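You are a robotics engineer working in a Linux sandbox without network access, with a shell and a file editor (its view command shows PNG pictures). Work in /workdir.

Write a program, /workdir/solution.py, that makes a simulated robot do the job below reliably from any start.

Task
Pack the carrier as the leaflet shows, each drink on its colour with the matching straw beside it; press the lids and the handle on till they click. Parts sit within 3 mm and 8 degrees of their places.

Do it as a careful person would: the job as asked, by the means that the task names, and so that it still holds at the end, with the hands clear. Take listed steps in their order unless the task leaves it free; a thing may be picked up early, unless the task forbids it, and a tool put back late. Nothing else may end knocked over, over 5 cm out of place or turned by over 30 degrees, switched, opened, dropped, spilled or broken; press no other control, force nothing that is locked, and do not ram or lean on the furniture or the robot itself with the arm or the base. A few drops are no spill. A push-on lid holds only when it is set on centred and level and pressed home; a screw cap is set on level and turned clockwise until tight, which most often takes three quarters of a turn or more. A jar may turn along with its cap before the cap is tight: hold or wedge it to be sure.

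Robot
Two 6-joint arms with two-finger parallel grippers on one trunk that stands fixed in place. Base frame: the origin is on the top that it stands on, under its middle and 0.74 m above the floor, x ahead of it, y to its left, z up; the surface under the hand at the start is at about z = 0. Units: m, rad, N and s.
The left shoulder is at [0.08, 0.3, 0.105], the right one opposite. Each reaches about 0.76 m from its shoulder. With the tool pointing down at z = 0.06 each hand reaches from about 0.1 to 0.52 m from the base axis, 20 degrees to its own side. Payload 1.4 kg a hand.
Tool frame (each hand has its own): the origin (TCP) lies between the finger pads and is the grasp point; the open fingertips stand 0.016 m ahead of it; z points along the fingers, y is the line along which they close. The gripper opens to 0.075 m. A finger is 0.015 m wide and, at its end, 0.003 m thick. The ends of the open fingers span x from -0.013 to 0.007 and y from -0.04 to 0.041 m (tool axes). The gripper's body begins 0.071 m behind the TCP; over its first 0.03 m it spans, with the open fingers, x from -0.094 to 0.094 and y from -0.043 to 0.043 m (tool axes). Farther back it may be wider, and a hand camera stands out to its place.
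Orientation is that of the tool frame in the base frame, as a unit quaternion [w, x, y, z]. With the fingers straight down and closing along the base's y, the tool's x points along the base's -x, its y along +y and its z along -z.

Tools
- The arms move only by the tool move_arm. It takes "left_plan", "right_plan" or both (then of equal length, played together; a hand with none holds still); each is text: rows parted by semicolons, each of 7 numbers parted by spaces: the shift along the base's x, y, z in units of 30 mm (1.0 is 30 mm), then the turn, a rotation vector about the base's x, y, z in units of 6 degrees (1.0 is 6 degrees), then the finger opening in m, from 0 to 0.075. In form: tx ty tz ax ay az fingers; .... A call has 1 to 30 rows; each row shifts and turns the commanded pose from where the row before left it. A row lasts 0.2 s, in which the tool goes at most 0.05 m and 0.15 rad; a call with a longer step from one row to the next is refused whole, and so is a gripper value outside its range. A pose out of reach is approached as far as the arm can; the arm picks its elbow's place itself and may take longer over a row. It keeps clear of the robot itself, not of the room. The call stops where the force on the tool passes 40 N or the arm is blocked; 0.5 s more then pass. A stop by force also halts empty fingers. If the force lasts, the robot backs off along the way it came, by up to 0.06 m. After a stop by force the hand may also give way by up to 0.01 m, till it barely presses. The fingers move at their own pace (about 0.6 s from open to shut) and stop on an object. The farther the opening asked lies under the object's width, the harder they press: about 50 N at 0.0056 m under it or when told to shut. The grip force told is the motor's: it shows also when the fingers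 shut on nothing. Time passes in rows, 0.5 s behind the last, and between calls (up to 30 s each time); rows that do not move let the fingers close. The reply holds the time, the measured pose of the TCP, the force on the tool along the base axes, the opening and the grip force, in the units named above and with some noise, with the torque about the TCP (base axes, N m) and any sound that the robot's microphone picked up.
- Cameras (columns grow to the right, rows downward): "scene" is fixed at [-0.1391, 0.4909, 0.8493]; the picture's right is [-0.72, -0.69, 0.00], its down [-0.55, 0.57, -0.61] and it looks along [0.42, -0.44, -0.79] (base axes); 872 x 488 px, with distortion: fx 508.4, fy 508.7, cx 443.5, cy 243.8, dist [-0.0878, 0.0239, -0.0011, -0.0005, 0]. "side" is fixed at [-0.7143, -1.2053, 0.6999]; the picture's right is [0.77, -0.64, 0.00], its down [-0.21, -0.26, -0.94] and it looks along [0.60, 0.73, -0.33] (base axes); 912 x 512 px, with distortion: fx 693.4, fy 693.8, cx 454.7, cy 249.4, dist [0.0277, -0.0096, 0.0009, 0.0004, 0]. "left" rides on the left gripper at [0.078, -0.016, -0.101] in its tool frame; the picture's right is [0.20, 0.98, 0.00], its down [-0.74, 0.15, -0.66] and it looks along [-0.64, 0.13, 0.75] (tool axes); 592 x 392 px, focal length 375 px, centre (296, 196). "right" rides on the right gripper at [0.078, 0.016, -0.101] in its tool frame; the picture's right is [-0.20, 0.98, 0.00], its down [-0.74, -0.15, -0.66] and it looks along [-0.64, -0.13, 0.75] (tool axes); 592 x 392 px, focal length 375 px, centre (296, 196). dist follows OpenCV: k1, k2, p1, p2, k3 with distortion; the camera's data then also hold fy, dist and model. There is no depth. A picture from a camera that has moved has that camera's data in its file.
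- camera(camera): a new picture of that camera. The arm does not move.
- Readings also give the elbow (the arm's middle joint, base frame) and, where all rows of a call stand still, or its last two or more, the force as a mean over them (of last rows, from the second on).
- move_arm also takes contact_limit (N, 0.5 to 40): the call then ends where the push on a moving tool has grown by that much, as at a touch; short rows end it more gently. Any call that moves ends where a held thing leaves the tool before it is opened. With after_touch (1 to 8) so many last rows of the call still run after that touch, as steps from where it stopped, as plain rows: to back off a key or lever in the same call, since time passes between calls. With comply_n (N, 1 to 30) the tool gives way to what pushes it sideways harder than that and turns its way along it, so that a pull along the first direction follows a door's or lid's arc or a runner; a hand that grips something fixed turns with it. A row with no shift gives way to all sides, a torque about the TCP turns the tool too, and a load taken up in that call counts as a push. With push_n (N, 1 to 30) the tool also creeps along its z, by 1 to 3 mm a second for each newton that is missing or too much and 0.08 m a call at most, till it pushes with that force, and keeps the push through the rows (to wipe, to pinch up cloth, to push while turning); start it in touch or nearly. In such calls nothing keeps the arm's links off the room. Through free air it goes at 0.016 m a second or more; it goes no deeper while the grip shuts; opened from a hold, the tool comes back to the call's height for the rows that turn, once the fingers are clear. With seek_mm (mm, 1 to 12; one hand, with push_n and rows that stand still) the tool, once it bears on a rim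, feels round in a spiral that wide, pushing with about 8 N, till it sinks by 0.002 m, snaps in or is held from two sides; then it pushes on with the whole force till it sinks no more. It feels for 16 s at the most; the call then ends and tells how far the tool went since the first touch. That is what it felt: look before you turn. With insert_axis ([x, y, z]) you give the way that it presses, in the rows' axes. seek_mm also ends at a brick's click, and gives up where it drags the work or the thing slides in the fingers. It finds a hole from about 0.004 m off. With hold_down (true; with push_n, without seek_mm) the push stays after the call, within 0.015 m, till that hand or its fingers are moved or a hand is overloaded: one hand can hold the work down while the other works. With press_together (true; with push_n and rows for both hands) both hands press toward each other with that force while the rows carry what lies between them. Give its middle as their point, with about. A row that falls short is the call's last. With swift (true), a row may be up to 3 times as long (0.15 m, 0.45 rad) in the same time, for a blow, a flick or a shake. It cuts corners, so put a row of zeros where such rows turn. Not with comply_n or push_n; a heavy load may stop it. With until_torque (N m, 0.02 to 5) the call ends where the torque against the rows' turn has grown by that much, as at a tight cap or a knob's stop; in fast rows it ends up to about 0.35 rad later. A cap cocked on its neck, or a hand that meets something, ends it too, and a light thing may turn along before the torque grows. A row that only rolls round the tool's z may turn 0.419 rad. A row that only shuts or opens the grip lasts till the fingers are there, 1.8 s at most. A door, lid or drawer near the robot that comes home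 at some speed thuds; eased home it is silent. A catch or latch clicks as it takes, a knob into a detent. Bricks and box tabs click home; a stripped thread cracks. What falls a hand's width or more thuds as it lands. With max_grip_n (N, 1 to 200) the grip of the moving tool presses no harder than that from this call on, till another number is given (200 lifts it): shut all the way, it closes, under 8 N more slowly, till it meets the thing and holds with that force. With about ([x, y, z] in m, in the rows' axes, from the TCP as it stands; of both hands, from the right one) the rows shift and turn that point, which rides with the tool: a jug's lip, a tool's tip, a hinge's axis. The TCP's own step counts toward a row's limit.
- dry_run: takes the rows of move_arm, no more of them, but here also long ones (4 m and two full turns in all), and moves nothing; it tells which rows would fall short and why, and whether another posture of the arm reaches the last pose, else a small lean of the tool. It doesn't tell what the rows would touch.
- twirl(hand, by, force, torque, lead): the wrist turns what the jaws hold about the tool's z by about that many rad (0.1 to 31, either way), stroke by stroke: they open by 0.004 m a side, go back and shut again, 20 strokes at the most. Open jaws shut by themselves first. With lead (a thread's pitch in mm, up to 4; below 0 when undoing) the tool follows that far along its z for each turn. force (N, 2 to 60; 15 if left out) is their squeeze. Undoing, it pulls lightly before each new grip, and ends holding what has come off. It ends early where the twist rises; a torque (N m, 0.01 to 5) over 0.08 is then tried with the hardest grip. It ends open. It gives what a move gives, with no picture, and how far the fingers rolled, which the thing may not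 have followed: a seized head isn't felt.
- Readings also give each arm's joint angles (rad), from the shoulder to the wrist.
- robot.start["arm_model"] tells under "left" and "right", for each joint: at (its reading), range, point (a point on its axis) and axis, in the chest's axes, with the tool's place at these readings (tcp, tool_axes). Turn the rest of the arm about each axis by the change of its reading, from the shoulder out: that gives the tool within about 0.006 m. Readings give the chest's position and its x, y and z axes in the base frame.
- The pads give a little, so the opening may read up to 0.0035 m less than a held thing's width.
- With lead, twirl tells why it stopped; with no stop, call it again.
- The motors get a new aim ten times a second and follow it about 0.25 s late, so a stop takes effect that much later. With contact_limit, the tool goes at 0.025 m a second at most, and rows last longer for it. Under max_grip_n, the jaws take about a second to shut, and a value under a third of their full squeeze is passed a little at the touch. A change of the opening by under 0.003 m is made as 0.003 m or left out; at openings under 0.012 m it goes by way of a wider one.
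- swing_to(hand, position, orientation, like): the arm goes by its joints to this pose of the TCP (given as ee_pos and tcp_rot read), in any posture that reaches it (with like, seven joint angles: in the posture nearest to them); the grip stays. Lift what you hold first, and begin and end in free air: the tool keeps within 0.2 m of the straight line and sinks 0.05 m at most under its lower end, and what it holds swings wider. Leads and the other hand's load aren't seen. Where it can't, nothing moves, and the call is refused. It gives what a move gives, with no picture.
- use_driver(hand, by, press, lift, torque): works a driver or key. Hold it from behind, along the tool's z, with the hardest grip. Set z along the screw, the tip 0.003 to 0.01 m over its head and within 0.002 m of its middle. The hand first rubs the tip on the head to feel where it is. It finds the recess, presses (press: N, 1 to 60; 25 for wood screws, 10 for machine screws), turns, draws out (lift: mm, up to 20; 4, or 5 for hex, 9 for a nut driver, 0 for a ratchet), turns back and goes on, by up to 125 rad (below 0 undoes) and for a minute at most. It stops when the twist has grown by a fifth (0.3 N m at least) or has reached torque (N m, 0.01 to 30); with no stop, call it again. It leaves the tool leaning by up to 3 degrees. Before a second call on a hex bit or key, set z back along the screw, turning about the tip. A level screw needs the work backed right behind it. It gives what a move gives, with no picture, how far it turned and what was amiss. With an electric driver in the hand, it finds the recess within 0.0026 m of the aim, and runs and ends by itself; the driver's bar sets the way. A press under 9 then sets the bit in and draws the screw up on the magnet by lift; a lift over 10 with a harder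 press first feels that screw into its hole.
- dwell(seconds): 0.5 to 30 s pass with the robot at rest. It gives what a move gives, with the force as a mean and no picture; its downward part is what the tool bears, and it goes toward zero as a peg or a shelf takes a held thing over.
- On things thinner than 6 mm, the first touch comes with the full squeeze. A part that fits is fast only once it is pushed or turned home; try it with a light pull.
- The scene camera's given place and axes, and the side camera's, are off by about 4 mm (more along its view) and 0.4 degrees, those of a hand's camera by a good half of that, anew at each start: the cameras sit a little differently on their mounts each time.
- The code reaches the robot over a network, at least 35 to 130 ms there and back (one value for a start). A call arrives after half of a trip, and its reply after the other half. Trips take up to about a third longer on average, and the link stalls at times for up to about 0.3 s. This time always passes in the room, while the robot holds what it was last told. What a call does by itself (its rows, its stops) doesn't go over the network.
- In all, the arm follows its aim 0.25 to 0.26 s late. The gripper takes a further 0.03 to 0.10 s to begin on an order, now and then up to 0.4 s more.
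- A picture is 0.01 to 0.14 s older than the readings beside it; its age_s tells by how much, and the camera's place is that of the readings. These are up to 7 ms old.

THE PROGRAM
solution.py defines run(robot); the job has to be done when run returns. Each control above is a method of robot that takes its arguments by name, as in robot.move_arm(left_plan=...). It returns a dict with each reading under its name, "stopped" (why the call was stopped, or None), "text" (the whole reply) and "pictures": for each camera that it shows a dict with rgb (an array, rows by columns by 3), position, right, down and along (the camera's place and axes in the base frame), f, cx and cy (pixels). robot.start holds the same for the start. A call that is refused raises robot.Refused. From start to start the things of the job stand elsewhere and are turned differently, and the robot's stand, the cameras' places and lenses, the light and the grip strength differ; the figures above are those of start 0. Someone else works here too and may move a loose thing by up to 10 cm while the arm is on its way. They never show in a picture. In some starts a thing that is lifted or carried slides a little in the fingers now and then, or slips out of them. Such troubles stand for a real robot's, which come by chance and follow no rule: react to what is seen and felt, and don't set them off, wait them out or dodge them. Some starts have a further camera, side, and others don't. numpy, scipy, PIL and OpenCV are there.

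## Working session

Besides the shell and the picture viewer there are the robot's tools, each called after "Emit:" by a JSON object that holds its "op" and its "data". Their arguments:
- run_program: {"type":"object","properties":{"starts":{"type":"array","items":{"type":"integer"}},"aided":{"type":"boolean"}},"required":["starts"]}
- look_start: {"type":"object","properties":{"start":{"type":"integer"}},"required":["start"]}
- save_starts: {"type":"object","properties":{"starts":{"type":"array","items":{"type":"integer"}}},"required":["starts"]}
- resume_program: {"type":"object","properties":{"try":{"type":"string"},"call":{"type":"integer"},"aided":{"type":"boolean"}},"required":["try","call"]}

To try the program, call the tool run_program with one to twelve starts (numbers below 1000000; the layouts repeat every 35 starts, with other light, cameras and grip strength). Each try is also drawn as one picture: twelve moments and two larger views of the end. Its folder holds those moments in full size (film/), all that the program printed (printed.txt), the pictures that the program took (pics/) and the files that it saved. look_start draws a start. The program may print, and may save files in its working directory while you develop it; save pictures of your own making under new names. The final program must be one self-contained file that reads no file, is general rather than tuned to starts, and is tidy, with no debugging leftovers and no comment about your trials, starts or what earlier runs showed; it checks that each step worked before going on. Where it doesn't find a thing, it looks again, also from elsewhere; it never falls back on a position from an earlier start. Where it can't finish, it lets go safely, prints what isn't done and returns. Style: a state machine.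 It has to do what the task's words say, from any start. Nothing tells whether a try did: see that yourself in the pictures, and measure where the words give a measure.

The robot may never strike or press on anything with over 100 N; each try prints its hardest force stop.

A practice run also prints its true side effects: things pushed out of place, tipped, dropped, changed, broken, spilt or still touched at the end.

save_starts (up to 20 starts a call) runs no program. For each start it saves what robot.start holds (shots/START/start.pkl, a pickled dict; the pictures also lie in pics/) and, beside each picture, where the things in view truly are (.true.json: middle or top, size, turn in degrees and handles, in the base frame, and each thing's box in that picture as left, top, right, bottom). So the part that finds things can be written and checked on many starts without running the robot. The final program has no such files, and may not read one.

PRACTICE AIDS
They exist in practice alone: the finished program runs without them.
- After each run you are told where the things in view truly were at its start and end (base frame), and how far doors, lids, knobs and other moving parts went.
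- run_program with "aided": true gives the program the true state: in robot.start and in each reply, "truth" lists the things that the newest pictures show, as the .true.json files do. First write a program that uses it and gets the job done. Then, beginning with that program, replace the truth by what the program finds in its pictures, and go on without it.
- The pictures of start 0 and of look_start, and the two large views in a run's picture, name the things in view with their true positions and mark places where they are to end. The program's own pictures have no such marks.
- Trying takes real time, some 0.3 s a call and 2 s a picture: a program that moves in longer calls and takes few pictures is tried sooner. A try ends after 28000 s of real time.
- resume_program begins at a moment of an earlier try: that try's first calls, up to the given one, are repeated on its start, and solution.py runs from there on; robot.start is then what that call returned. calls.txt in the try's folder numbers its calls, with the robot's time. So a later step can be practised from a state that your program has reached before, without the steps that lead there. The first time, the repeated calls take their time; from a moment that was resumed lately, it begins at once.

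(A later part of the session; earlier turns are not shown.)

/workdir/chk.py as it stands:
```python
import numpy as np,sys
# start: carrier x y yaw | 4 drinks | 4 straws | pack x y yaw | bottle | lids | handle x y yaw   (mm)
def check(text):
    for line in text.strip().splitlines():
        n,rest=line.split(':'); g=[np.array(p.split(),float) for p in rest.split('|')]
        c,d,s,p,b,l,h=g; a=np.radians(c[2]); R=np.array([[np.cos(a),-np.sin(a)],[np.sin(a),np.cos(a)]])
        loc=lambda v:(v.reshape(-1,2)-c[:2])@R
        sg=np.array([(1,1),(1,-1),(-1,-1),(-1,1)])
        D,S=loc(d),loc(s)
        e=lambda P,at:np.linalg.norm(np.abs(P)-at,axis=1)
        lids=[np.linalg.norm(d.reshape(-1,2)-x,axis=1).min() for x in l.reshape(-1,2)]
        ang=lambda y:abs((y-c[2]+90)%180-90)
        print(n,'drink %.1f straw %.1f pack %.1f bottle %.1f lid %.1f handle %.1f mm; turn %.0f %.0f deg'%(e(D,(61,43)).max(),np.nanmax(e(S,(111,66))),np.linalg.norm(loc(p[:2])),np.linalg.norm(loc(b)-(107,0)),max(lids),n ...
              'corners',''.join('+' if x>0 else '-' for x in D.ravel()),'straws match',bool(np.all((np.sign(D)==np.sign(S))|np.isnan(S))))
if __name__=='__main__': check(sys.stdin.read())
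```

Emit:
{"op": "run_program", "data": {"starts": [127,128,129,130,131,132,133,134,135,136,137,138], "aided": false}}

```text
start 127: the program ran to its end; ended at 783 s after 495 calls; force stops 0; side effects: none; picture: runs/033_start127/film.png
truly, at the start (base frame, m): cup carrier middle [0.376, 0.202, 0.022], turned -89.0 degrees; jelly drink middle [0.225, 0.476, 0.046], turned -92.0 degrees; wide straw middle [0.47, -0.085, 0.078], turned -90.0 degrees; jelly drink middle [0.314, 0.588, 0.046], turned -92.0 degrees; wide straw middle [0.47, 0.005, 0.078], turned -90.0 degrees; jelly drink middle [0.31, 0.473, 0.046], turned -92.0 degrees; wide straw middle [0.47, -0.13, 0.078], turned -90.0 degrees; jelly drink middle [0.229, 0.591, 0.046], turned -92.0 degrees; wide straw middle [0.47, -0.04, 0.078], turned -90.0 degrees; tall ice pack middle [0.409, 0.584, 0.038], turned -92.0 degrees; syrup bottle middle [0.405, 0.469, 0.039], turned -92.0 degrees; drink lid middle [0.265, -0.007, 0.014], turned -90.0 degrees; drink lid middle [0.265, -0.095, 0.014], turned -90.0 degrees; drink lid middle [0.36, -0.007, 0.014], turned -90.0 degrees; drink lid middle [0.36, -0.095, 0.014], turned -90.0 degrees; carrier handle middle [0.38, -0.18, 0.074], turned -90.0 degrees
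truly, at the end (base frame, m): cup carrier middle [0.376, 0.202, 0.022], turned -89.0 degrees; jelly drink middle [0.416, 0.264, 0.05], turned -121.0 degrees; wide straw middle [0.44, 0.315, 0.082], turned -73.0 degrees; jelly drink middle [0.419, 0.142, 0.05], turned -166.0 degrees; wide straw middle [0.444, 0.093, 0.082], turned -59.0 degrees; jelly drink middle [0.33, 0.261, 0.05], turned -136.0 degrees; wide straw middle [0.308, 0.311, 0.082], turned -29.0 degrees; jelly drink middle [0.333, 0.141, 0.05], turned 179.0 degrees; wide straw middle [0.312, 0.089, 0.082], turned -59.0 degrees; tall ice pack middle [0.375, 0.202, 0.042], turned -89.0 degrees; syrup bottle middle [0.378, 0.095, 0.043], turned -106.0 degrees; drink lid middle [0.416, 0.264, 0.097], turned -13.0 degrees; drink lid middle [0.33, 0.261, 0.097], turned -13.0 degrees; drink lid middle [0.419, 0.142, 0.097], turned -74.0 degrees; drink lid middle [0.333, 0.141, 0.097], turned -104.0 degrees; carrier handle middle [0.376, 0.202, 0.078], turned -88.0 degrees
handle: set down, to be taken up another way

start 128: the program ran to its end; ended at 821 s after 510 calls; force stops 0; side effects: none; picture: runs/033_start128/film.png
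truly, at the start (base frame, m): cup carrier middle [0.369, 0.212, 0.022], turned 102.0 degrees; jelly drink middle [0.223, 0.481, 0.046], turned -86.0 degrees; wide straw middle [0.47, -0.085, 0.078], turned -90.0 degrees; jelly drink middle [0.301, 0.601, 0.046], turned -86.0 degrees; wide straw middle [0.47, 0.005, 0.078], turned -90.0 degrees; jelly drink middle [0.308, 0.486, 0.046], turned -86.0 degrees; wide straw middle [0.47, -0.13, 0.078], turned -90.0 degrees; jelly drink middle [0.216, 0.595, 0.046], turned -86.0 degrees; wide straw middle [0.47, -0.04, 0.078], turned -90.0 degrees; tall ice pack middle [0.395, 0.607, 0.038], turned -86.0 degrees; syrup bottle middle [0.403, 0.493, 0.039], turned -86.0 degrees; drink lid middle [0.265, -0.007, 0.014], turned -90.0 degrees; drink lid middle [0.265, -0.095, 0.014], turned -90.0 degrees; drink lid middle [0.36, -0.007, 0.014], turned -90.0 degrees; drink lid middle [0.36, -0.095, 0.014], turned -90.0 degrees; carrier handle middle [0.38, -0.18, 0.074], turned -90.0 degrees
truly, at the end (base frame, m): cup carrier middle [0.369, 0.212, 0.022], turned 102.0 degrees; jelly drink middle [0.338, 0.144, 0.05], turned -149.0 degrees; wide straw middle [0.326, 0.089, 0.082], turned -48.0 degrees; jelly drink middle [0.315, 0.263, 0.05], turned -134.0 degrees; wide straw middle [0.282, 0.307, 0.082], turned -108.0 degrees; jelly drink middle [0.422, 0.161, 0.05], turned -135.0 degrees; wide straw middle [0.456, 0.117, 0.082], turned -108.0 degrees; jelly drink middle [0.398, 0.28, 0.05], turned -119.0 degrees; wide straw middle [0.412, 0.334, 0.082], turned -63.0 degrees; tall ice pack middle [0.369, 0.211, 0.042], turned -78.0 degrees; syrup bottle middle [0.348, 0.316, 0.043], turned 90.0 degrees; drink lid middle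 [0.398, 0.28, 0.097], turned -62.0 degrees; drink lid middle [0.315, 0.263, 0.097], turned -2.0 degrees; drink lid middle [0.422, 0.161, 0.097], turned -48.0 degrees; drink lid middle [0.338, 0.144, 0.097], turned -94.0 degrees; carrier handle middle [0.369, 0.212, 0.078], turned -78.0 degrees
handle: set down, to be taken up another way

start 129: the program ran to its end; ended at 823 s after 526 calls; force stops 0; side effects: none; picture: runs/033_start129/film.png
truly, at the start (base frame, m): cup carrier middle [0.33, 0.185, 0.022], turned -10.0 degrees; jelly drink middle [0.208, 0.484, 0.046], turned -96.0 degrees; wide straw middle [0.47, -0.085, 0.078], turned -90.0 degrees; jelly drink middle [0.304, 0.59, 0.046], turned -96.0 degrees; wide straw middle [0.47, 0.005, 0.078], turned -90.0 degrees; jelly drink middle [0.293, 0.475, 0.046], turned -96.0 degrees; wide straw middle [0.47, -0.13, 0.078], turned -90.0 degrees; jelly drink middle [0.22, 0.598, 0.046], turned -96.0 degrees; wide straw middle [0.47, -0.04, 0.078], turned -90.0 degrees; tall ice pack middle [0.399, 0.58, 0.038], turned -96.0 degrees; syrup bottle middle [0.387, 0.466, 0.039], turned -96.0 degrees; drink lid middle [0.265, -0.007, 0.014], turned -90.0 degrees; drink lid middle [0.265, -0.095, 0.014], turned -90.0 degrees; drink lid middle [0.36, -0.007, 0.014], turned -90.0 degrees; drink lid middle [0.36, -0.095, 0.014], turned -90.0 degrees; carrier handle middle [0.38, -0.18, 0.074], turned -90.0 degrees
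truly, at the end (base frame, m): cup carrier middle [0.33, 0.185, 0.022], turned -10.0 degrees; jelly drink middle [0.276, 0.238, 0.05], turned -135.0 degrees; wide straw middle [0.232, 0.269, 0.082], turned -26.0 degrees; jelly drink middle [0.396, 0.217, 0.05], turned -150.0 degrees; wide straw middle [0.451, 0.23, 0.082], turned -40.0 degrees; jelly drink middle [0.263, 0.152, 0.05], turned -167.0 degrees; wide straw middle [0.21, 0.138, 0.082], turned -56.0 degrees; jelly drink middle [0.382, 0.133, 0.05], turned -180.0 degrees; wide straw middle [0.428, 0.1, 0.082], turned -56.0 degrees; tall ice pack middle [0.33, 0.185, 0.042], turned 170.0 degrees; syrup bottle middle [0.434, 0.167, 0.043], turned -135.0 degrees; drink lid middle [0.382, 0.133, 0.097], turned -84.0 degrees; drink lid middle [0.276, 0.238, 0.097], turned -53.0 degrees; drink lid middle [0.396, 0.217, 0.097], turned -55.0 degrees; drink lid middle [0.263, 0.152, 0.097], turned -117.0 degrees; carrier handle middle [0.33, 0.185, 0.078], turned -10.0 degrees
handle: set down, to be taken up another way

start 130: the program ran to its end; ended at 873 s after 523 calls; force stops 0; side effects: none; picture: runs/033_start130/film.png
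truly, at the start (base frame, m): cup carrier middle [0.315, 0.067, 0.022], turned 16.0 degrees; jelly drink middle [0.262, 0.302, 0.046], turned -89.0 degrees; wide straw middle [0.47, -0.285, 0.078], turned -90.0 degrees; jelly drink middle [0.345, 0.419, 0.046], turned -89.0 degrees; wide straw middle [0.47, -0.195, 0.078], turned -90.0 degrees; jelly drink middle [0.347, 0.304, 0.046], turned -89.0 degrees; wide straw middle [0.47, -0.33, 0.078], turned -90.0 degrees; jelly drink middle [0.26, 0.417, 0.046], turned -89.0 degrees; wide straw middle [0.47, -0.241, 0.078], turned -90.0 degrees; tall ice pack middle [0.44, 0.421, 0.038], turned -89.0 degrees; syrup bottle middle [0.442, 0.306, 0.039], turned -89.0 degrees; drink lid middle [0.265, -0.207, 0.014], turned -90.0 degrees; drink lid middle [0.265, -0.295, 0.014], turned -90.0 degrees; drink lid middle [0.36, -0.207, 0.014], turned -90.0 degrees; drink lid middle [0.36, -0.295, 0.014], turned -90.0 degrees; carrier handle middle [0.38, -0.38, 0.074], turned -90.0 degrees
truly, at the end (base frame, m): cup carrier middle [0.315, 0.067, 0.022], turned 16.0 degrees; jelly drink middle [0.243, 0.093, 0.05], turned -134.0 degrees; wide straw middle [0.19, 0.1, 0.082], turned -14.0 degrees; jelly drink middle [0.361, 0.124, 0.05], turned -149.0 degrees; wide straw middle [0.403, 0.162, 0.082], turned -44.0 degrees; jelly drink middle [0.268, 0.01, 0.05], turned -148.0 degrees; wide straw middle [0.227, -0.027, 0.082], turned -29.0 degrees; jelly drink middle [0.385, 0.044, 0.05], turned -163.0 degrees; wide straw middle [0.439, 0.035, 0.082], turned -44.0 degrees; tall ice pack middle [0.316, 0.067, 0.042], turned -164.0 degrees; syrup bottle middle [0.417, 0.097, 0.043], turned -118.0 degrees; drink lid middle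 [0.361, 0.124, 0.097], turned -74.0 degrees; drink lid middle [0.268, 0.01, 0.097], turned -74.0 degrees; drink lid middle [0.385, 0.044, 0.097], turned -59.0 degrees; drink lid middle [0.243, 0.093, 0.097], turned -29.0 degrees; carrier handle middle [0.315, 0.067, 0.078], turned 16.0 degrees

start 131: the program ran to its end; ended at 830 s after 520 calls; force stops 0; side effects: none; picture: runs/033_start131/film.png
truly, at the start (base frame, m): cup carrier middle [0.343, 0.023, 0.022], turned 94.0 degrees; jelly drink middle [0.266, 0.273, 0.046], turned -86.0 degrees; wide straw middle [0.47, -0.285, 0.078], turned -90.0 degrees; jelly drink middle [0.343, 0.393, 0.046], turned -86.0 degrees; wide straw middle [0.47, -0.195, 0.078], turned -90.0 degrees; jelly drink middle [0.35, 0.278, 0.046], turned -86.0 degrees; wide straw middle [0.469, -0.33, 0.078], turned -90.0 degrees; jelly drink middle [0.258, 0.387, 0.046], turned -86.0 degrees; wide straw middle [0.47, -0.24, 0.078], turned -90.0 degrees; tall ice pack middle [0.438, 0.399, 0.038], turned -86.0 degrees; syrup bottle middle [0.445, 0.284, 0.039], turned -86.0 degrees; drink lid middle [0.265, -0.207, 0.014], turned -90.0 degrees; drink lid middle [0.265, -0.295, 0.014], turned -90.0 degrees; drink lid middle [0.36, -0.207, 0.014], turned -90.0 degrees; drink lid middle [0.36, -0.295, 0.014], turned -90.0 degrees; carrier handle middle [0.38, -0.38, 0.074], turned -90.0 degrees
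truly, at the end (base frame, m): cup carrier middle [0.343, 0.023, 0.022], turned 94.0 degrees; jelly drink middle [0.303, -0.04, 0.05], turned -157.0 degrees; wide straw middle [0.285, -0.092, 0.082], turned -26.0 degrees; jelly drink middle [0.295, 0.083, 0.05], turned -126.0 degrees; wide straw middle [0.269, 0.129, 0.082], turned -26.0 degrees; jelly drink middle [0.389, -0.033, 0.05], turned -127.0 degrees; wide straw middle [0.417, -0.083, 0.082], turned -55.0 degrees; jelly drink middle [0.38, 0.088, 0.05], turned -143.0 degrees; wide straw middle [0.401, 0.139, 0.082], turned -41.0 degrees; tall ice pack middle [0.343, 0.023, 0.042], turned -86.0 degrees; syrup bottle middle [0.336, 0.129, 0.043], turned 113.0 degrees; drink lid middle [0.38, 0.088, 0.097], turned -40.0 degrees; drink lid middle [0.303, -0.04, 0.097], turned -101.0 degrees; drink lid middle [0.389, -0.033, 0.097], turned -87.0 degrees; drink lid middle [0.295, 0.083, 0.097], turned 4.0 degrees; carrier handle middle [0.343, 0.023, 0.078], turned -86.0 degrees

start 132: the simulator could not run this start; take another

start 133: the program ran to its end; ended at 994 s after 594 calls; force stops 0; side effects: none; picture: runs/033_start133/film.png
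truly, at the start (base frame, m): cup carrier middle [0.369, 0.219, 0.022], turned -101.0 degrees; jelly drink middle [0.204, 0.471, 0.046], turned -81.0 degrees; wide straw middle [0.47, -0.085, 0.078], turned -90.0 degrees; jelly drink middle [0.269, 0.598, 0.046], turned -81.0 degrees; wide straw middle [0.47, 0.005, 0.078], turned -90.0 degrees; jelly drink middle [0.288, 0.484, 0.046], turned -81.0 degrees; wide straw middle [0.47, -0.13, 0.078], turned -90.0 degrees; jelly drink middle [0.185, 0.584, 0.046], turned -81.0 degrees; wide straw middle [0.47, -0.04, 0.078], turned -90.0 degrees; tall ice pack middle [0.363, 0.613, 0.038], turned -81.0 degrees; syrup bottle middle [0.381, 0.499, 0.039], turned -81.0 degrees; drink lid middle [0.265, -0.007, 0.014], turned -90.0 degrees; drink lid middle [0.265, -0.095, 0.014], turned -90.0 degrees; drink lid middle [0.36, -0.007, 0.014], turned -90.0 degrees; drink lid middle [0.36, -0.095, 0.014], turned -90.0 degrees; carrier handle middle [0.38, -0.18, 0.074], turned -90.0 degrees
truly, at the end (base frame, m): cup carrier middle [0.37, 0.219, 0.022], turned -101.0 degrees; jelly drink middle [0.423, 0.272, 0.05], turned -136.0 degrees; wide straw middle [0.456, 0.315, 0.082], turned -71.0 degrees; jelly drink middle [0.399, 0.152, 0.05], turned -162.0 degrees; wide straw middle [0.413, 0.098, 0.082], turned -70.0 degrees; jelly drink middle [0.339, 0.288, 0.05], turned -136.0 degrees; wide straw middle [0.327, 0.342, 0.082], turned -41.0 degrees; jelly drink middle [0.315, 0.169, 0.05], turned 179.0 degrees; wide straw middle [0.284, 0.123, 0.082], turned -71.0 degrees; tall ice pack middle [0.369, 0.22, 0.042], turned -101.0 degrees; syrup bottle middle [0.348, 0.115, 0.043], turned 73.0 degrees; drink lid middle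 [0.399, 0.152, 0.097], turned -26.0 degrees; drink lid middle [0.315, 0.169, 0.097], turned 19.0 degrees; drink lid middle [0.423, 0.272, 0.097], turned -41.0 degrees; drink lid middle [0.339, 0.288, 0.097], turned -86.0 degrees; carrier handle middle [0.37, 0.219, 0.078], turned -101.0 degrees
handle: set down, to be taken up another way

start 134: the program ran to its end; ended at 1018 s after 639 calls; force stops 0; side effects: none; picture: runs/033_start134/film.png
truly, at the start (base frame, m): cup carrier middle [0.33, 0.047, 0.022], turned 39.0 degrees; jelly drink middle [0.244, 0.294, 0.046], turned -88.0 degrees; wide straw middle [0.47, -0.285, 0.078], turned -90.0 degrees; jelly drink middle [0.325, 0.412, 0.046], turned -88.0 degrees; wide straw middle [0.47, -0.195, 0.078], turned -90.0 degrees; jelly drink middle [0.329, 0.297, 0.046], turned -88.0 degrees; wide straw middle [0.47, -0.33, 0.078], turned -90.0 degrees; jelly drink middle [0.24, 0.409, 0.046], turned -88.0 degrees; wide straw middle [0.47, -0.24, 0.078], turned -90.0 degrees; tall ice pack middle [0.42, 0.416, 0.038], turned -88.0 degrees; syrup bottle middle [0.424, 0.301, 0.039], turned -88.0 degrees; drink lid middle [0.265, -0.207, 0.014], turned -90.0 degrees; drink lid middle [0.265, -0.295, 0.014], turned -90.0 degrees; drink lid middle [0.36, -0.207, 0.014], turned -90.0 degrees; drink lid middle [0.36, -0.295, 0.014], turned -90.0 degrees; carrier handle middle [0.38, -0.38, 0.074], turned -90.0 degrees
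truly, at the end (base frame, m): cup carrier middle [0.33, 0.047, 0.022], turned 39.0 degrees; jelly drink middle [0.255, 0.044, 0.05], turned -154.0 degrees; wide straw middle [0.202, 0.029, 0.082], turned -65.0 degrees; jelly drink middle [0.35, 0.12, 0.05], turned -154.0 degrees; wide straw middle [0.375, 0.169, 0.082], turned -51.0 degrees; jelly drink middle [0.309, -0.023, 0.05], turned -138.0 degrees; wide straw middle [0.286, -0.074, 0.082], turned -51.0 degrees; jelly drink middle [0.404, 0.054, 0.05], turned -155.0 degrees; wide straw middle [0.458, 0.066, 0.082], turned -51.0 degrees; tall ice pack middle [0.33, 0.047, 0.042], turned -141.0 degrees; syrup bottle middle [0.413, 0.114, 0.043], turned -109.0 degrees; drink lid middle [0.35, 0.12, 0.097], turned -37.0 degrees; drink lid middle [0.309, -0.023, 0.097], turned -81.0 degrees; drink lid middle [0.404, 0.054, 0.097], turned -67.0 degrees; drink lid middle [0.255, 0.044, 0.097], turned -19.0 degrees; carrier handle middle [0.33, 0.047, 0.078], turned -141.0 degrees
lid of the green drink: the part isn't where it was
handle: set down, to be taken up another way
handle: set down, to be taken up another way

start 135: the program ran to its end; ended at 811 s after 485 calls; force stops 0; side effects: none; picture: runs/033_start135/film.png
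truly, at the start (base frame, m): cup carrier middle [0.332, -0.005, 0.022], turned -20.0 degrees; jelly drink middle [0.234, 0.259, 0.046], turned -81.0 degrees; wide straw middle [0.47, -0.285, 0.078], turned -90.0 degrees; jelly drink middle [0.301, 0.386, 0.046], turned -81.0 degrees; wide straw middle [0.47, -0.195, 0.078], turned -90.0 degrees; jelly drink middle [0.318, 0.272, 0.046], turned -81.0 degrees; wide straw middle [0.47, -0.33, 0.078], turned -90.0 degrees; jelly drink middle [0.217, 0.373, 0.046], turned -81.0 degrees; wide straw middle [0.47, -0.241, 0.078], turned -90.0 degrees; tall ice pack middle [0.395, 0.4, 0.038], turned -81.0 degrees; syrup bottle middle [0.412, 0.286, 0.039], turned -81.0 degrees; drink lid middle [0.265, -0.207, 0.014], turned -90.0 degrees; drink lid middle [0.265, -0.295, 0.014], turned -90.0 degrees; drink lid middle [0.36, -0.207, 0.014], turned -90.0 degrees; drink lid middle [0.36, -0.295, 0.014], turned -90.0 degrees; carrier handle middle [0.38, -0.38, 0.074], turned -90.0 degrees
truly, at the end (base frame, m): cup carrier middle [0.332, -0.005, 0.022], turned -20.0 degrees; jelly drink middle [0.289, 0.058, 0.05], turned -146.0 degrees; wide straw middle [0.25, 0.094, 0.082], turned -5.0 degrees; jelly drink middle [0.404, 0.015, 0.05], turned -131.0 degrees; wide straw middle [0.459, 0.02, 0.082], turned -125.0 degrees; jelly drink middle [0.259, -0.024, 0.05], turned -131.0 degrees; wide straw middle [0.205, -0.03, 0.082], turned -110.0 degrees; jelly drink middle [0.374, -0.066, 0.05], turned 154.0 degrees; wide straw middle [0.415, -0.104, 0.082], turned 70.0 degrees; tall ice pack middle [0.332, -0.005, 0.042], turned 161.0 degrees; syrup bottle middle [0.433, -0.04, 0.043], turned -147.0 degrees; drink lid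 middle [0.374, -0.066, 0.097], turned -95.0 degrees; drink lid middle [0.289, 0.058, 0.097], turned -34.0 degrees; drink lid middle [0.404, 0.015, 0.097], turned -50.0 degrees; drink lid middle [0.259, -0.024, 0.097], turned -65.0 degrees; carrier handle middle [0.332, -0.005, 0.078], turned -19.0 degrees

start 136: the program ran to its end; ended at 935 s after 596 calls; force stops 0; side effects: none; picture: runs/033_start136/film.png
truly, at the start (base frame, m): cup carrier middle [0.325, 0.198, 0.022], turned 178.0 degrees; jelly drink middle [0.2, 0.507, 0.046], turned -100.0 degrees; wide straw middle [0.47, -0.085, 0.078], turned -90.0 degrees; jelly drink middle [0.303, 0.606, 0.046], turned -100.0 degrees; wide straw middle [0.47, 0.005, 0.078], turned -90.0 degrees; jelly drink middle [0.283, 0.493, 0.046], turned -100.0 degrees; wide straw middle [0.47, -0.13, 0.078], turned -90.0 degrees; jelly drink middle [0.219, 0.621, 0.046], turned -100.0 degrees; wide straw middle [0.47, -0.04, 0.078], turned -90.0 degrees; tall ice pack middle [0.396, 0.59, 0.038], turned -100.0 degrees; syrup bottle middle [0.377, 0.477, 0.039], turned -100.0 degrees; drink lid middle [0.265, -0.007, 0.014], turned -90.0 degrees; drink lid middle [0.265, -0.095, 0.014], turned -90.0 degrees; drink lid middle [0.36, -0.007, 0.014], turned -90.0 degrees; drink lid middle [0.36, -0.095, 0.014], turned -90.0 degrees; carrier handle middle [0.38, -0.18, 0.074], turned -90.0 degrees
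truly, at the end (base frame, m): cup carrier middle [0.325, 0.198, 0.022], turned 178.0 degrees; jelly drink middle [0.383, 0.153, 0.05], turned -177.0 degrees; wide straw middle [0.434, 0.127, 0.082], turned -63.0 degrees; jelly drink middle [0.261, 0.158, 0.05], turned 168.0 degrees; wide straw middle [0.212, 0.136, 0.082], turned -93.0 degrees; jelly drink middle [0.387, 0.239, 0.05], turned -162.0 degrees; wide straw middle [0.439, 0.259, 0.082], turned -92.0 degrees; jelly drink middle [0.265, 0.243, 0.05], turned 168.0 degrees; wide straw middle [0.217, 0.268, 0.082], turned -63.0 degrees; tall ice pack middle [0.324, 0.198, 0.042], turned 178.0 degrees; syrup bottle middle [0.219, 0.201, 0.043], turned 168.0 degrees; drink lid middle [0.383, 0.153, 0.097], turned -92.0 degrees; drink lid middle [0.265, 0.243, 0.097], turned -34.0 degrees; drink lid middle [0.387, 0.239, 0.097], turned -18.0 degrees; drink lid middle [0.261, 0.158, 0.097], turned -107.0 degrees; carrier handle middle [0.325, 0.198, 0.078], turned -3.0 degrees
blue straw: the part doesn't go in, and the other hand can't see it there
handle: set down, to be taken up another way
yellow drink: no grip reaches both the part and its seat
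yellow drink: no grip reaches both the part and its seat
yellow drink: no grip reaches both the part and its seat
yellow drink: no grip reaches both the part and its seat
yellow drink: no grip reaches both the part and its seat
yellow drink: no grip reaches both the part and its seat
yellow drink: no grip reaches both the part and its seat
yellow drink: no grip reaches both the part and its seat
yellow drink: no grip reaches both the part and its seat
yellow drink: no grip reaches both the part and its seat
not done: yellow drink

start 137: the program ran to its end; ended at 846 s after 555 calls; force stops 0; side effects: none; picture: runs/033_start137/film.png
truly, at the start (base frame, m): cup carrier middle [0.318, 0.233, 0.022], turned -7.0 degrees; jelly drink middle [0.214, 0.467, 0.046], turned -77.0 degrees; wide straw middle [0.47, -0.085, 0.078], turned -90.0 degrees; jelly drink middle [0.272, 0.597, 0.046], turned -77.0 degrees; wide straw middle [0.47, 0.005, 0.078], turned -90.0 degrees; jelly drink middle [0.297, 0.485, 0.046], turned -77.0 degrees; wide straw middle [0.47, -0.13, 0.078], turned -90.0 degrees; jelly drink middle [0.189, 0.579, 0.046], turned -77.0 degrees; wide straw middle [0.47, -0.04, 0.078], turned -90.0 degrees; tall ice pack middle [0.365, 0.618, 0.038], turned -77.0 degrees; syrup bottle middle [0.39, 0.506, 0.039], turned -77.0 degrees; drink lid middle [0.265, -0.007, 0.014], turned -90.0 degrees; drink lid middle [0.265, -0.095, 0.014], turned -90.0 degrees; drink lid middle [0.36, -0.007, 0.014], turned -90.0 degrees; drink lid middle [0.36, -0.095, 0.014], turned -90.0 degrees; carrier handle middle [0.38, -0.18, 0.074], turned -90.0 degrees
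truly, at the end (base frame, m): cup carrier middle [0.318, 0.233, 0.022], turned -7.0 degrees; jelly drink middle [0.262, 0.283, 0.05], turned -129.0 degrees; wide straw middle [0.216, 0.313, 0.082], turned 7.0 degrees; jelly drink middle [0.383, 0.268, 0.05], turned -144.0 degrees; wide straw middle [0.437, 0.285, 0.082], turned -38.0 degrees; jelly drink middle [0.251, 0.199, 0.05], turned -130.0 degrees; wide straw middle [0.2, 0.182, 0.082], turned -8.0 degrees; jelly drink middle [0.372, 0.182, 0.05], turned -161.0 degrees; wide straw middle [0.42, 0.153, 0.082], turned -53.0 degrees; tall ice pack middle [0.319, 0.233, 0.042], turned 173.0 degrees; syrup bottle middle [0.424, 0.22, 0.043], turned -37.0 degrees; drink lid middle [0.372, 0.182, 0.097], turned -52.0 degrees; drink lid middle [0.262, 0.283, 0.097], turned -9.0 degrees; drink lid middle [0.383, 0.268, 0.097], turned -23.0 degrees; drink lid middle [0.251, 0.199, 0.097], turned -113.0 degrees; carrier handle middle [0.318, 0.233, 0.078], turned -7.0 degrees
handle: set down, to be taken up another way

start 138: the program ran to its end; ended at 847 s after 518 calls; force stops 0; side effects: none; picture: runs/033_start138/film.png
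truly, at the start (base frame, m): cup carrier middle [0.322, 0.051, 0.022], turned 171.0 degrees; jelly drink middle [0.255, 0.285, 0.046], turned -89.0 degrees; wide straw middle [0.47, -0.285, 0.078], turned -90.0 degrees; jelly drink middle [0.338, 0.402, 0.046], turned -89.0 degrees; wide straw middle [0.47, -0.195, 0.078], turned -90.0 degrees; jelly drink middle [0.34, 0.287, 0.046], turned -89.0 degrees; wide straw middle [0.47, -0.33, 0.078], turned -90.0 degrees; jelly drink middle [0.253, 0.4, 0.046], turned -89.0 degrees; wide straw middle [0.47, -0.24, 0.078], turned -90.0 degrees; tall ice pack middle [0.433, 0.403, 0.038], turned -89.0 degrees; syrup bottle middle [0.435, 0.288, 0.039], turned -89.0 degrees; drink lid middle [0.265, -0.207, 0.014], turned -90.0 degrees; drink lid middle [0.265, -0.295, 0.014], turned -90.0 degrees; drink lid middle [0.36, -0.207, 0.014], turned -90.0 degrees; drink lid middle [0.36, -0.295, 0.014], turned -90.0 degrees; carrier handle middle [0.38, -0.38, 0.074], turned -90.0 degrees
truly, at the end (base frame, m): cup carrier middle [0.322, 0.051, 0.022], turned 171.0 degrees; jelly drink middle [0.377, 0.0, 0.05], turned -142.0 degrees; wide straw middle [0.423, -0.031, 0.082], turned -69.0 degrees; jelly drink middle [0.254, 0.018, 0.05], turned -157.0 degrees; wide straw middle [0.203, 0.002, 0.082], turned -84.0 degrees; jelly drink middle [0.388, 0.086, 0.05], turned -126.0 degrees; wide straw middle [0.442, 0.1, 0.082], turned -39.0 degrees; jelly drink middle [0.268, 0.103, 0.05], turned -158.0 degrees; wide straw middle [0.223, 0.134, 0.082], turned -39.0 degrees; tall ice pack middle [0.322, 0.051, 0.042], turned 171.0 degrees; syrup bottle middle [0.217, 0.067, 0.043], turned 8.0 degrees; drink lid middle [0.377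, 0.0, 0.097], turned -38.0 degrees; drink lid middle [0.268, 0.103, 0.097], turned -39.0 degrees; drink lid middle [0.388, 0.086, 0.097], turned -23.0 degrees; drink lid middle [0.254, 0.018, 0.097], turned 8.0 degrees; carrier handle middle [0.322, 0.051, 0.078], turned -9.0 degrees
lid of the pink drink: the part isn't where it was
```

```bash
cd /workdir && python chk.py <<'EOF'
127: 376 202 -89|416 264 419 142 330 261 333 141|440 315 444 93 308 311 312 89|375 202 -89|378 95|416 264 330 261 419 142 333 141|376 202 -88
128: 369 212 102|338 144 315 263 422 161 398 280|326 89 282 307 456 117 412 334|369 211 -78|348 316|398 280 315 263 422 161 338 144|369 212 -78
129: 330 185 -10|276 238 396 217 263 152 382 133|232 269 451 230 210 138 428 100|330 185 170|434 167|382 133 276 238 396 217 263 152|330 185 -10
130: 315 67 16|243 93 361 124 268 10 385 44|190 100 403 162 227 -27 439 35|316 67 -164|417 97|361 124 268 10 385 44 243 93|315 67 16
131: 343 23 94|303 -40 295 83 389 -33 380 88|285 -92 269 129 417 -83 401 139|343 23 -86|336 129|380 88 303 -40 389 -33 295 83|343 23 -86
133: 370 219 -101|423 272 399 152 339 288 315 169|456 315 413 98 327 342 284 123|369 220 -101|348 115|399 152 315 169 423 272 339 288|370 219 -101
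134: 330 47 39|255 44 350 120 309 -23 404 54|202 29 375 169 286 -74 458 66|330 47 -141|413 114|350 120 309 -23 404 54 255 44|330 47 -141
135: 332 -5 -20|289 58 404 15 259 -24 374 -66|250 94 459 20 205 -30 415 -104|332 -5 161|433 -40|374 -66 289 58 404 15 259 -24|332 -5 -19
136: 325 198 178|383 153 261 158 387 239 265 243|434 127 212 136 439 259 217 268|324 198 178|219 201|383 153 265 243 387 239 261 158|325 198 -3
137: 318 233 -7|262 283 383 268 251 199 372 182|216 313 437 285 200 182 420 153|319 233 173|424 220|372 182 262 283 383 268 251 199|318 233 -7
138: 322 51 171|377 0 254 18 388 86 268 103|423 -31 203 2 442 100 223 134|322 51 171|217 67|377 0 268 103 388 86 254 18|322 51 -9
EOF
ls runs/033_start136 runs/033_start136/pics | head -20; ls runs/033_start136/pics | tail -60 | tr '\n' ' '; tail -75 runs/033_start136/calls.txt | tr '\n' ';'
```

```text
127 drink 2.3 straw 0.9 pack 1.0 bottle 0.1 lid 0.0 handle 0.0 mm; turn 0 1 deg corners -+++--+- straws match True
128 drink 1.8 straw 1.7 pack 1.0 bottle 1.4 lid 0.0 handle 0.0 mm; turn 0 0 deg corners -+++--+- straws match True
129 drink 1.6 straw 1.5 pack 0.0 bottle 1.5 lid 0.0 handle 0.0 mm; turn 0 0 deg corners -+++--+- straws match True
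130 drink 2.1 straw 1.2 pack 1.0 bottle 1.0 lid 0.0 handle 0.0 mm; turn 0 0 deg corners -+++--+- straws match True
131 drink 2.3 straw 0.7 pack 0.0 bottle 0.9 lid 0.0 handle 0.0 mm; turn 0 0 deg corners -+++--+- straws match True
133 drink 2.0 straw 1.6 pack 1.4 bottle 1.9 lid 0.0 handle 0.0 mm; turn 0 0 deg corners -+++--+- straws match True
134 drink 2.1 straw 0.9 pack 0.0 bottle 0.4 lid 0.0 handle 0.0 mm; turn 0 0 deg corners -+++--+- straws match True
135 drink 1.8 straw 1.6 pack 0.0 bottle 1.7 lid 0.0 handle 0.0 mm; turn 1 1 deg corners -+++--+- straws match True
136 drink 1.8 straw 1.3 pack 1.0 bottle 1.2 lid 0.0 handle 0.0 mm; turn 0 1 deg corners -+++--+- straws match True
137 drink 1.7 straw 1.0 pack 1.0 bottle 0.2 lid 0.0 handle 0.0 mm; turn 0 0 deg corners -+++--+- straws match True
138 drink 2.3 straw 1.8 pack 0.0 bottle 1.0 lid 0.0 handle 0.0 mm; turn 0 0 deg corners -+++--+- straws match True
runs/033_start136:
calls.txt
film
film.png
pics
printed.txt
solution.py

runs/033_start136/pics:
000_left.json
000_left.png
000_right.json
000_right.png
000_scene.json
000_scene.png
000_side.json
000_side.png
007_right.json
007_right.png
011_left.json
556_right.json 556_right.png 558_right.json 558_right.png 560_right.json 560_right.png 565_right.json 565_right.png 568_right.json 568_right.png 571_right.json 571_right.png 576_right.json 576_right.png 579_right.json 579_right.png 584_right.json 584_right.png 586_right.json 586_right.png 588_right.json 588_right.png 591_right.json 591_right.png 595_right.json 595_right.png 597_right.json 597_right.png 600_left.json 600_left.png 609_right.json 609_right.png 611_right.json 611_right.png 614_right.json 614_right.png 619_left.json 619_left.png 621_left.json 621_left.png 631_left.json 631_left.png 633_left.json 633_left.png 635_left.json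 635_left.png 637_left.json 637_left.png 639_left.json 639_left.png 641_left.json 641_left.png 643_left.json 643_left.png 645_left.json 645_left.png 647_left.json 647_left.png 649_left.json 649_left.png 522 800.4 s move_arm;523 803.4 s move_arm;524 803.5 s camera;525 805.0 s move_arm;526 807.8 s move_arm;527 807.9 s camera;528 810.4 s move_arm;529 811.8 s move_arm;530 815.2 s move_arm;531 816.2 s move_arm;532 816.3 s camera;533 818.5 s move_arm;534 818.6 s camera;535 820.7 s move_arm;536 820.8 s camera;537 821.9 s move_arm;538 824.1 s move_arm;539 824.2 s camera;540 828.0 s move_arm;541 832.2 s move_arm;542 834.4 s move_arm;543 834.4 s camera;544 836.8 s move_arm;545 836.9 s camera;546 843.5 s move_arm;547 843.5 s camera;548 850.0 s move_arm;549 850.8 s move_arm;550 851.8 s move_arm;551 852.6 s move_arm;552 853.4 s move_arm;553 854.2 s move_arm;554 856.4 s move_arm;555 859.0 s move_arm;556 859.1 s camera;557 860.5 s move_arm;558 860.6 s camera;559 862.0 s move_arm;560 864.8 s move_arm;561 864.9 s camera;562 871.8 s move_arm;563 872.8 s move_arm;564 877.1 s move_arm;565 878.7 s move_arm;566 878.8 s camera;567 881.1 s move_arm;568 881.2 s camera;569 882.3 s move_arm;570 883.5 s move_arm;571 884.7 s move_arm;572 885.9 s move_arm;573 887.1 s move_arm;574 888.3 s move_arm;575 889.9 s move_arm;576 892.9 s move_arm;577 893.0 s camera;578 898.2 s move_arm;579 898.2 s camera;580 901.2 s move_arm;581 901.3 s camera;582 904.1 s move_arm;583 904.2 s camera;584 907.4 s move_arm;585 907.5 s camera;586 910.8 s move_arm;587 910.9 s camera;588 919.5 s move_arm;589 919.6 s camera;590 922.9 s move_arm;591 923.0 s camera;592 928.0 s move_arm;593 928.0 s camera;594 931.0 s move_arm;595 931.0 s camera;596 935.4 s move_arm;
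```

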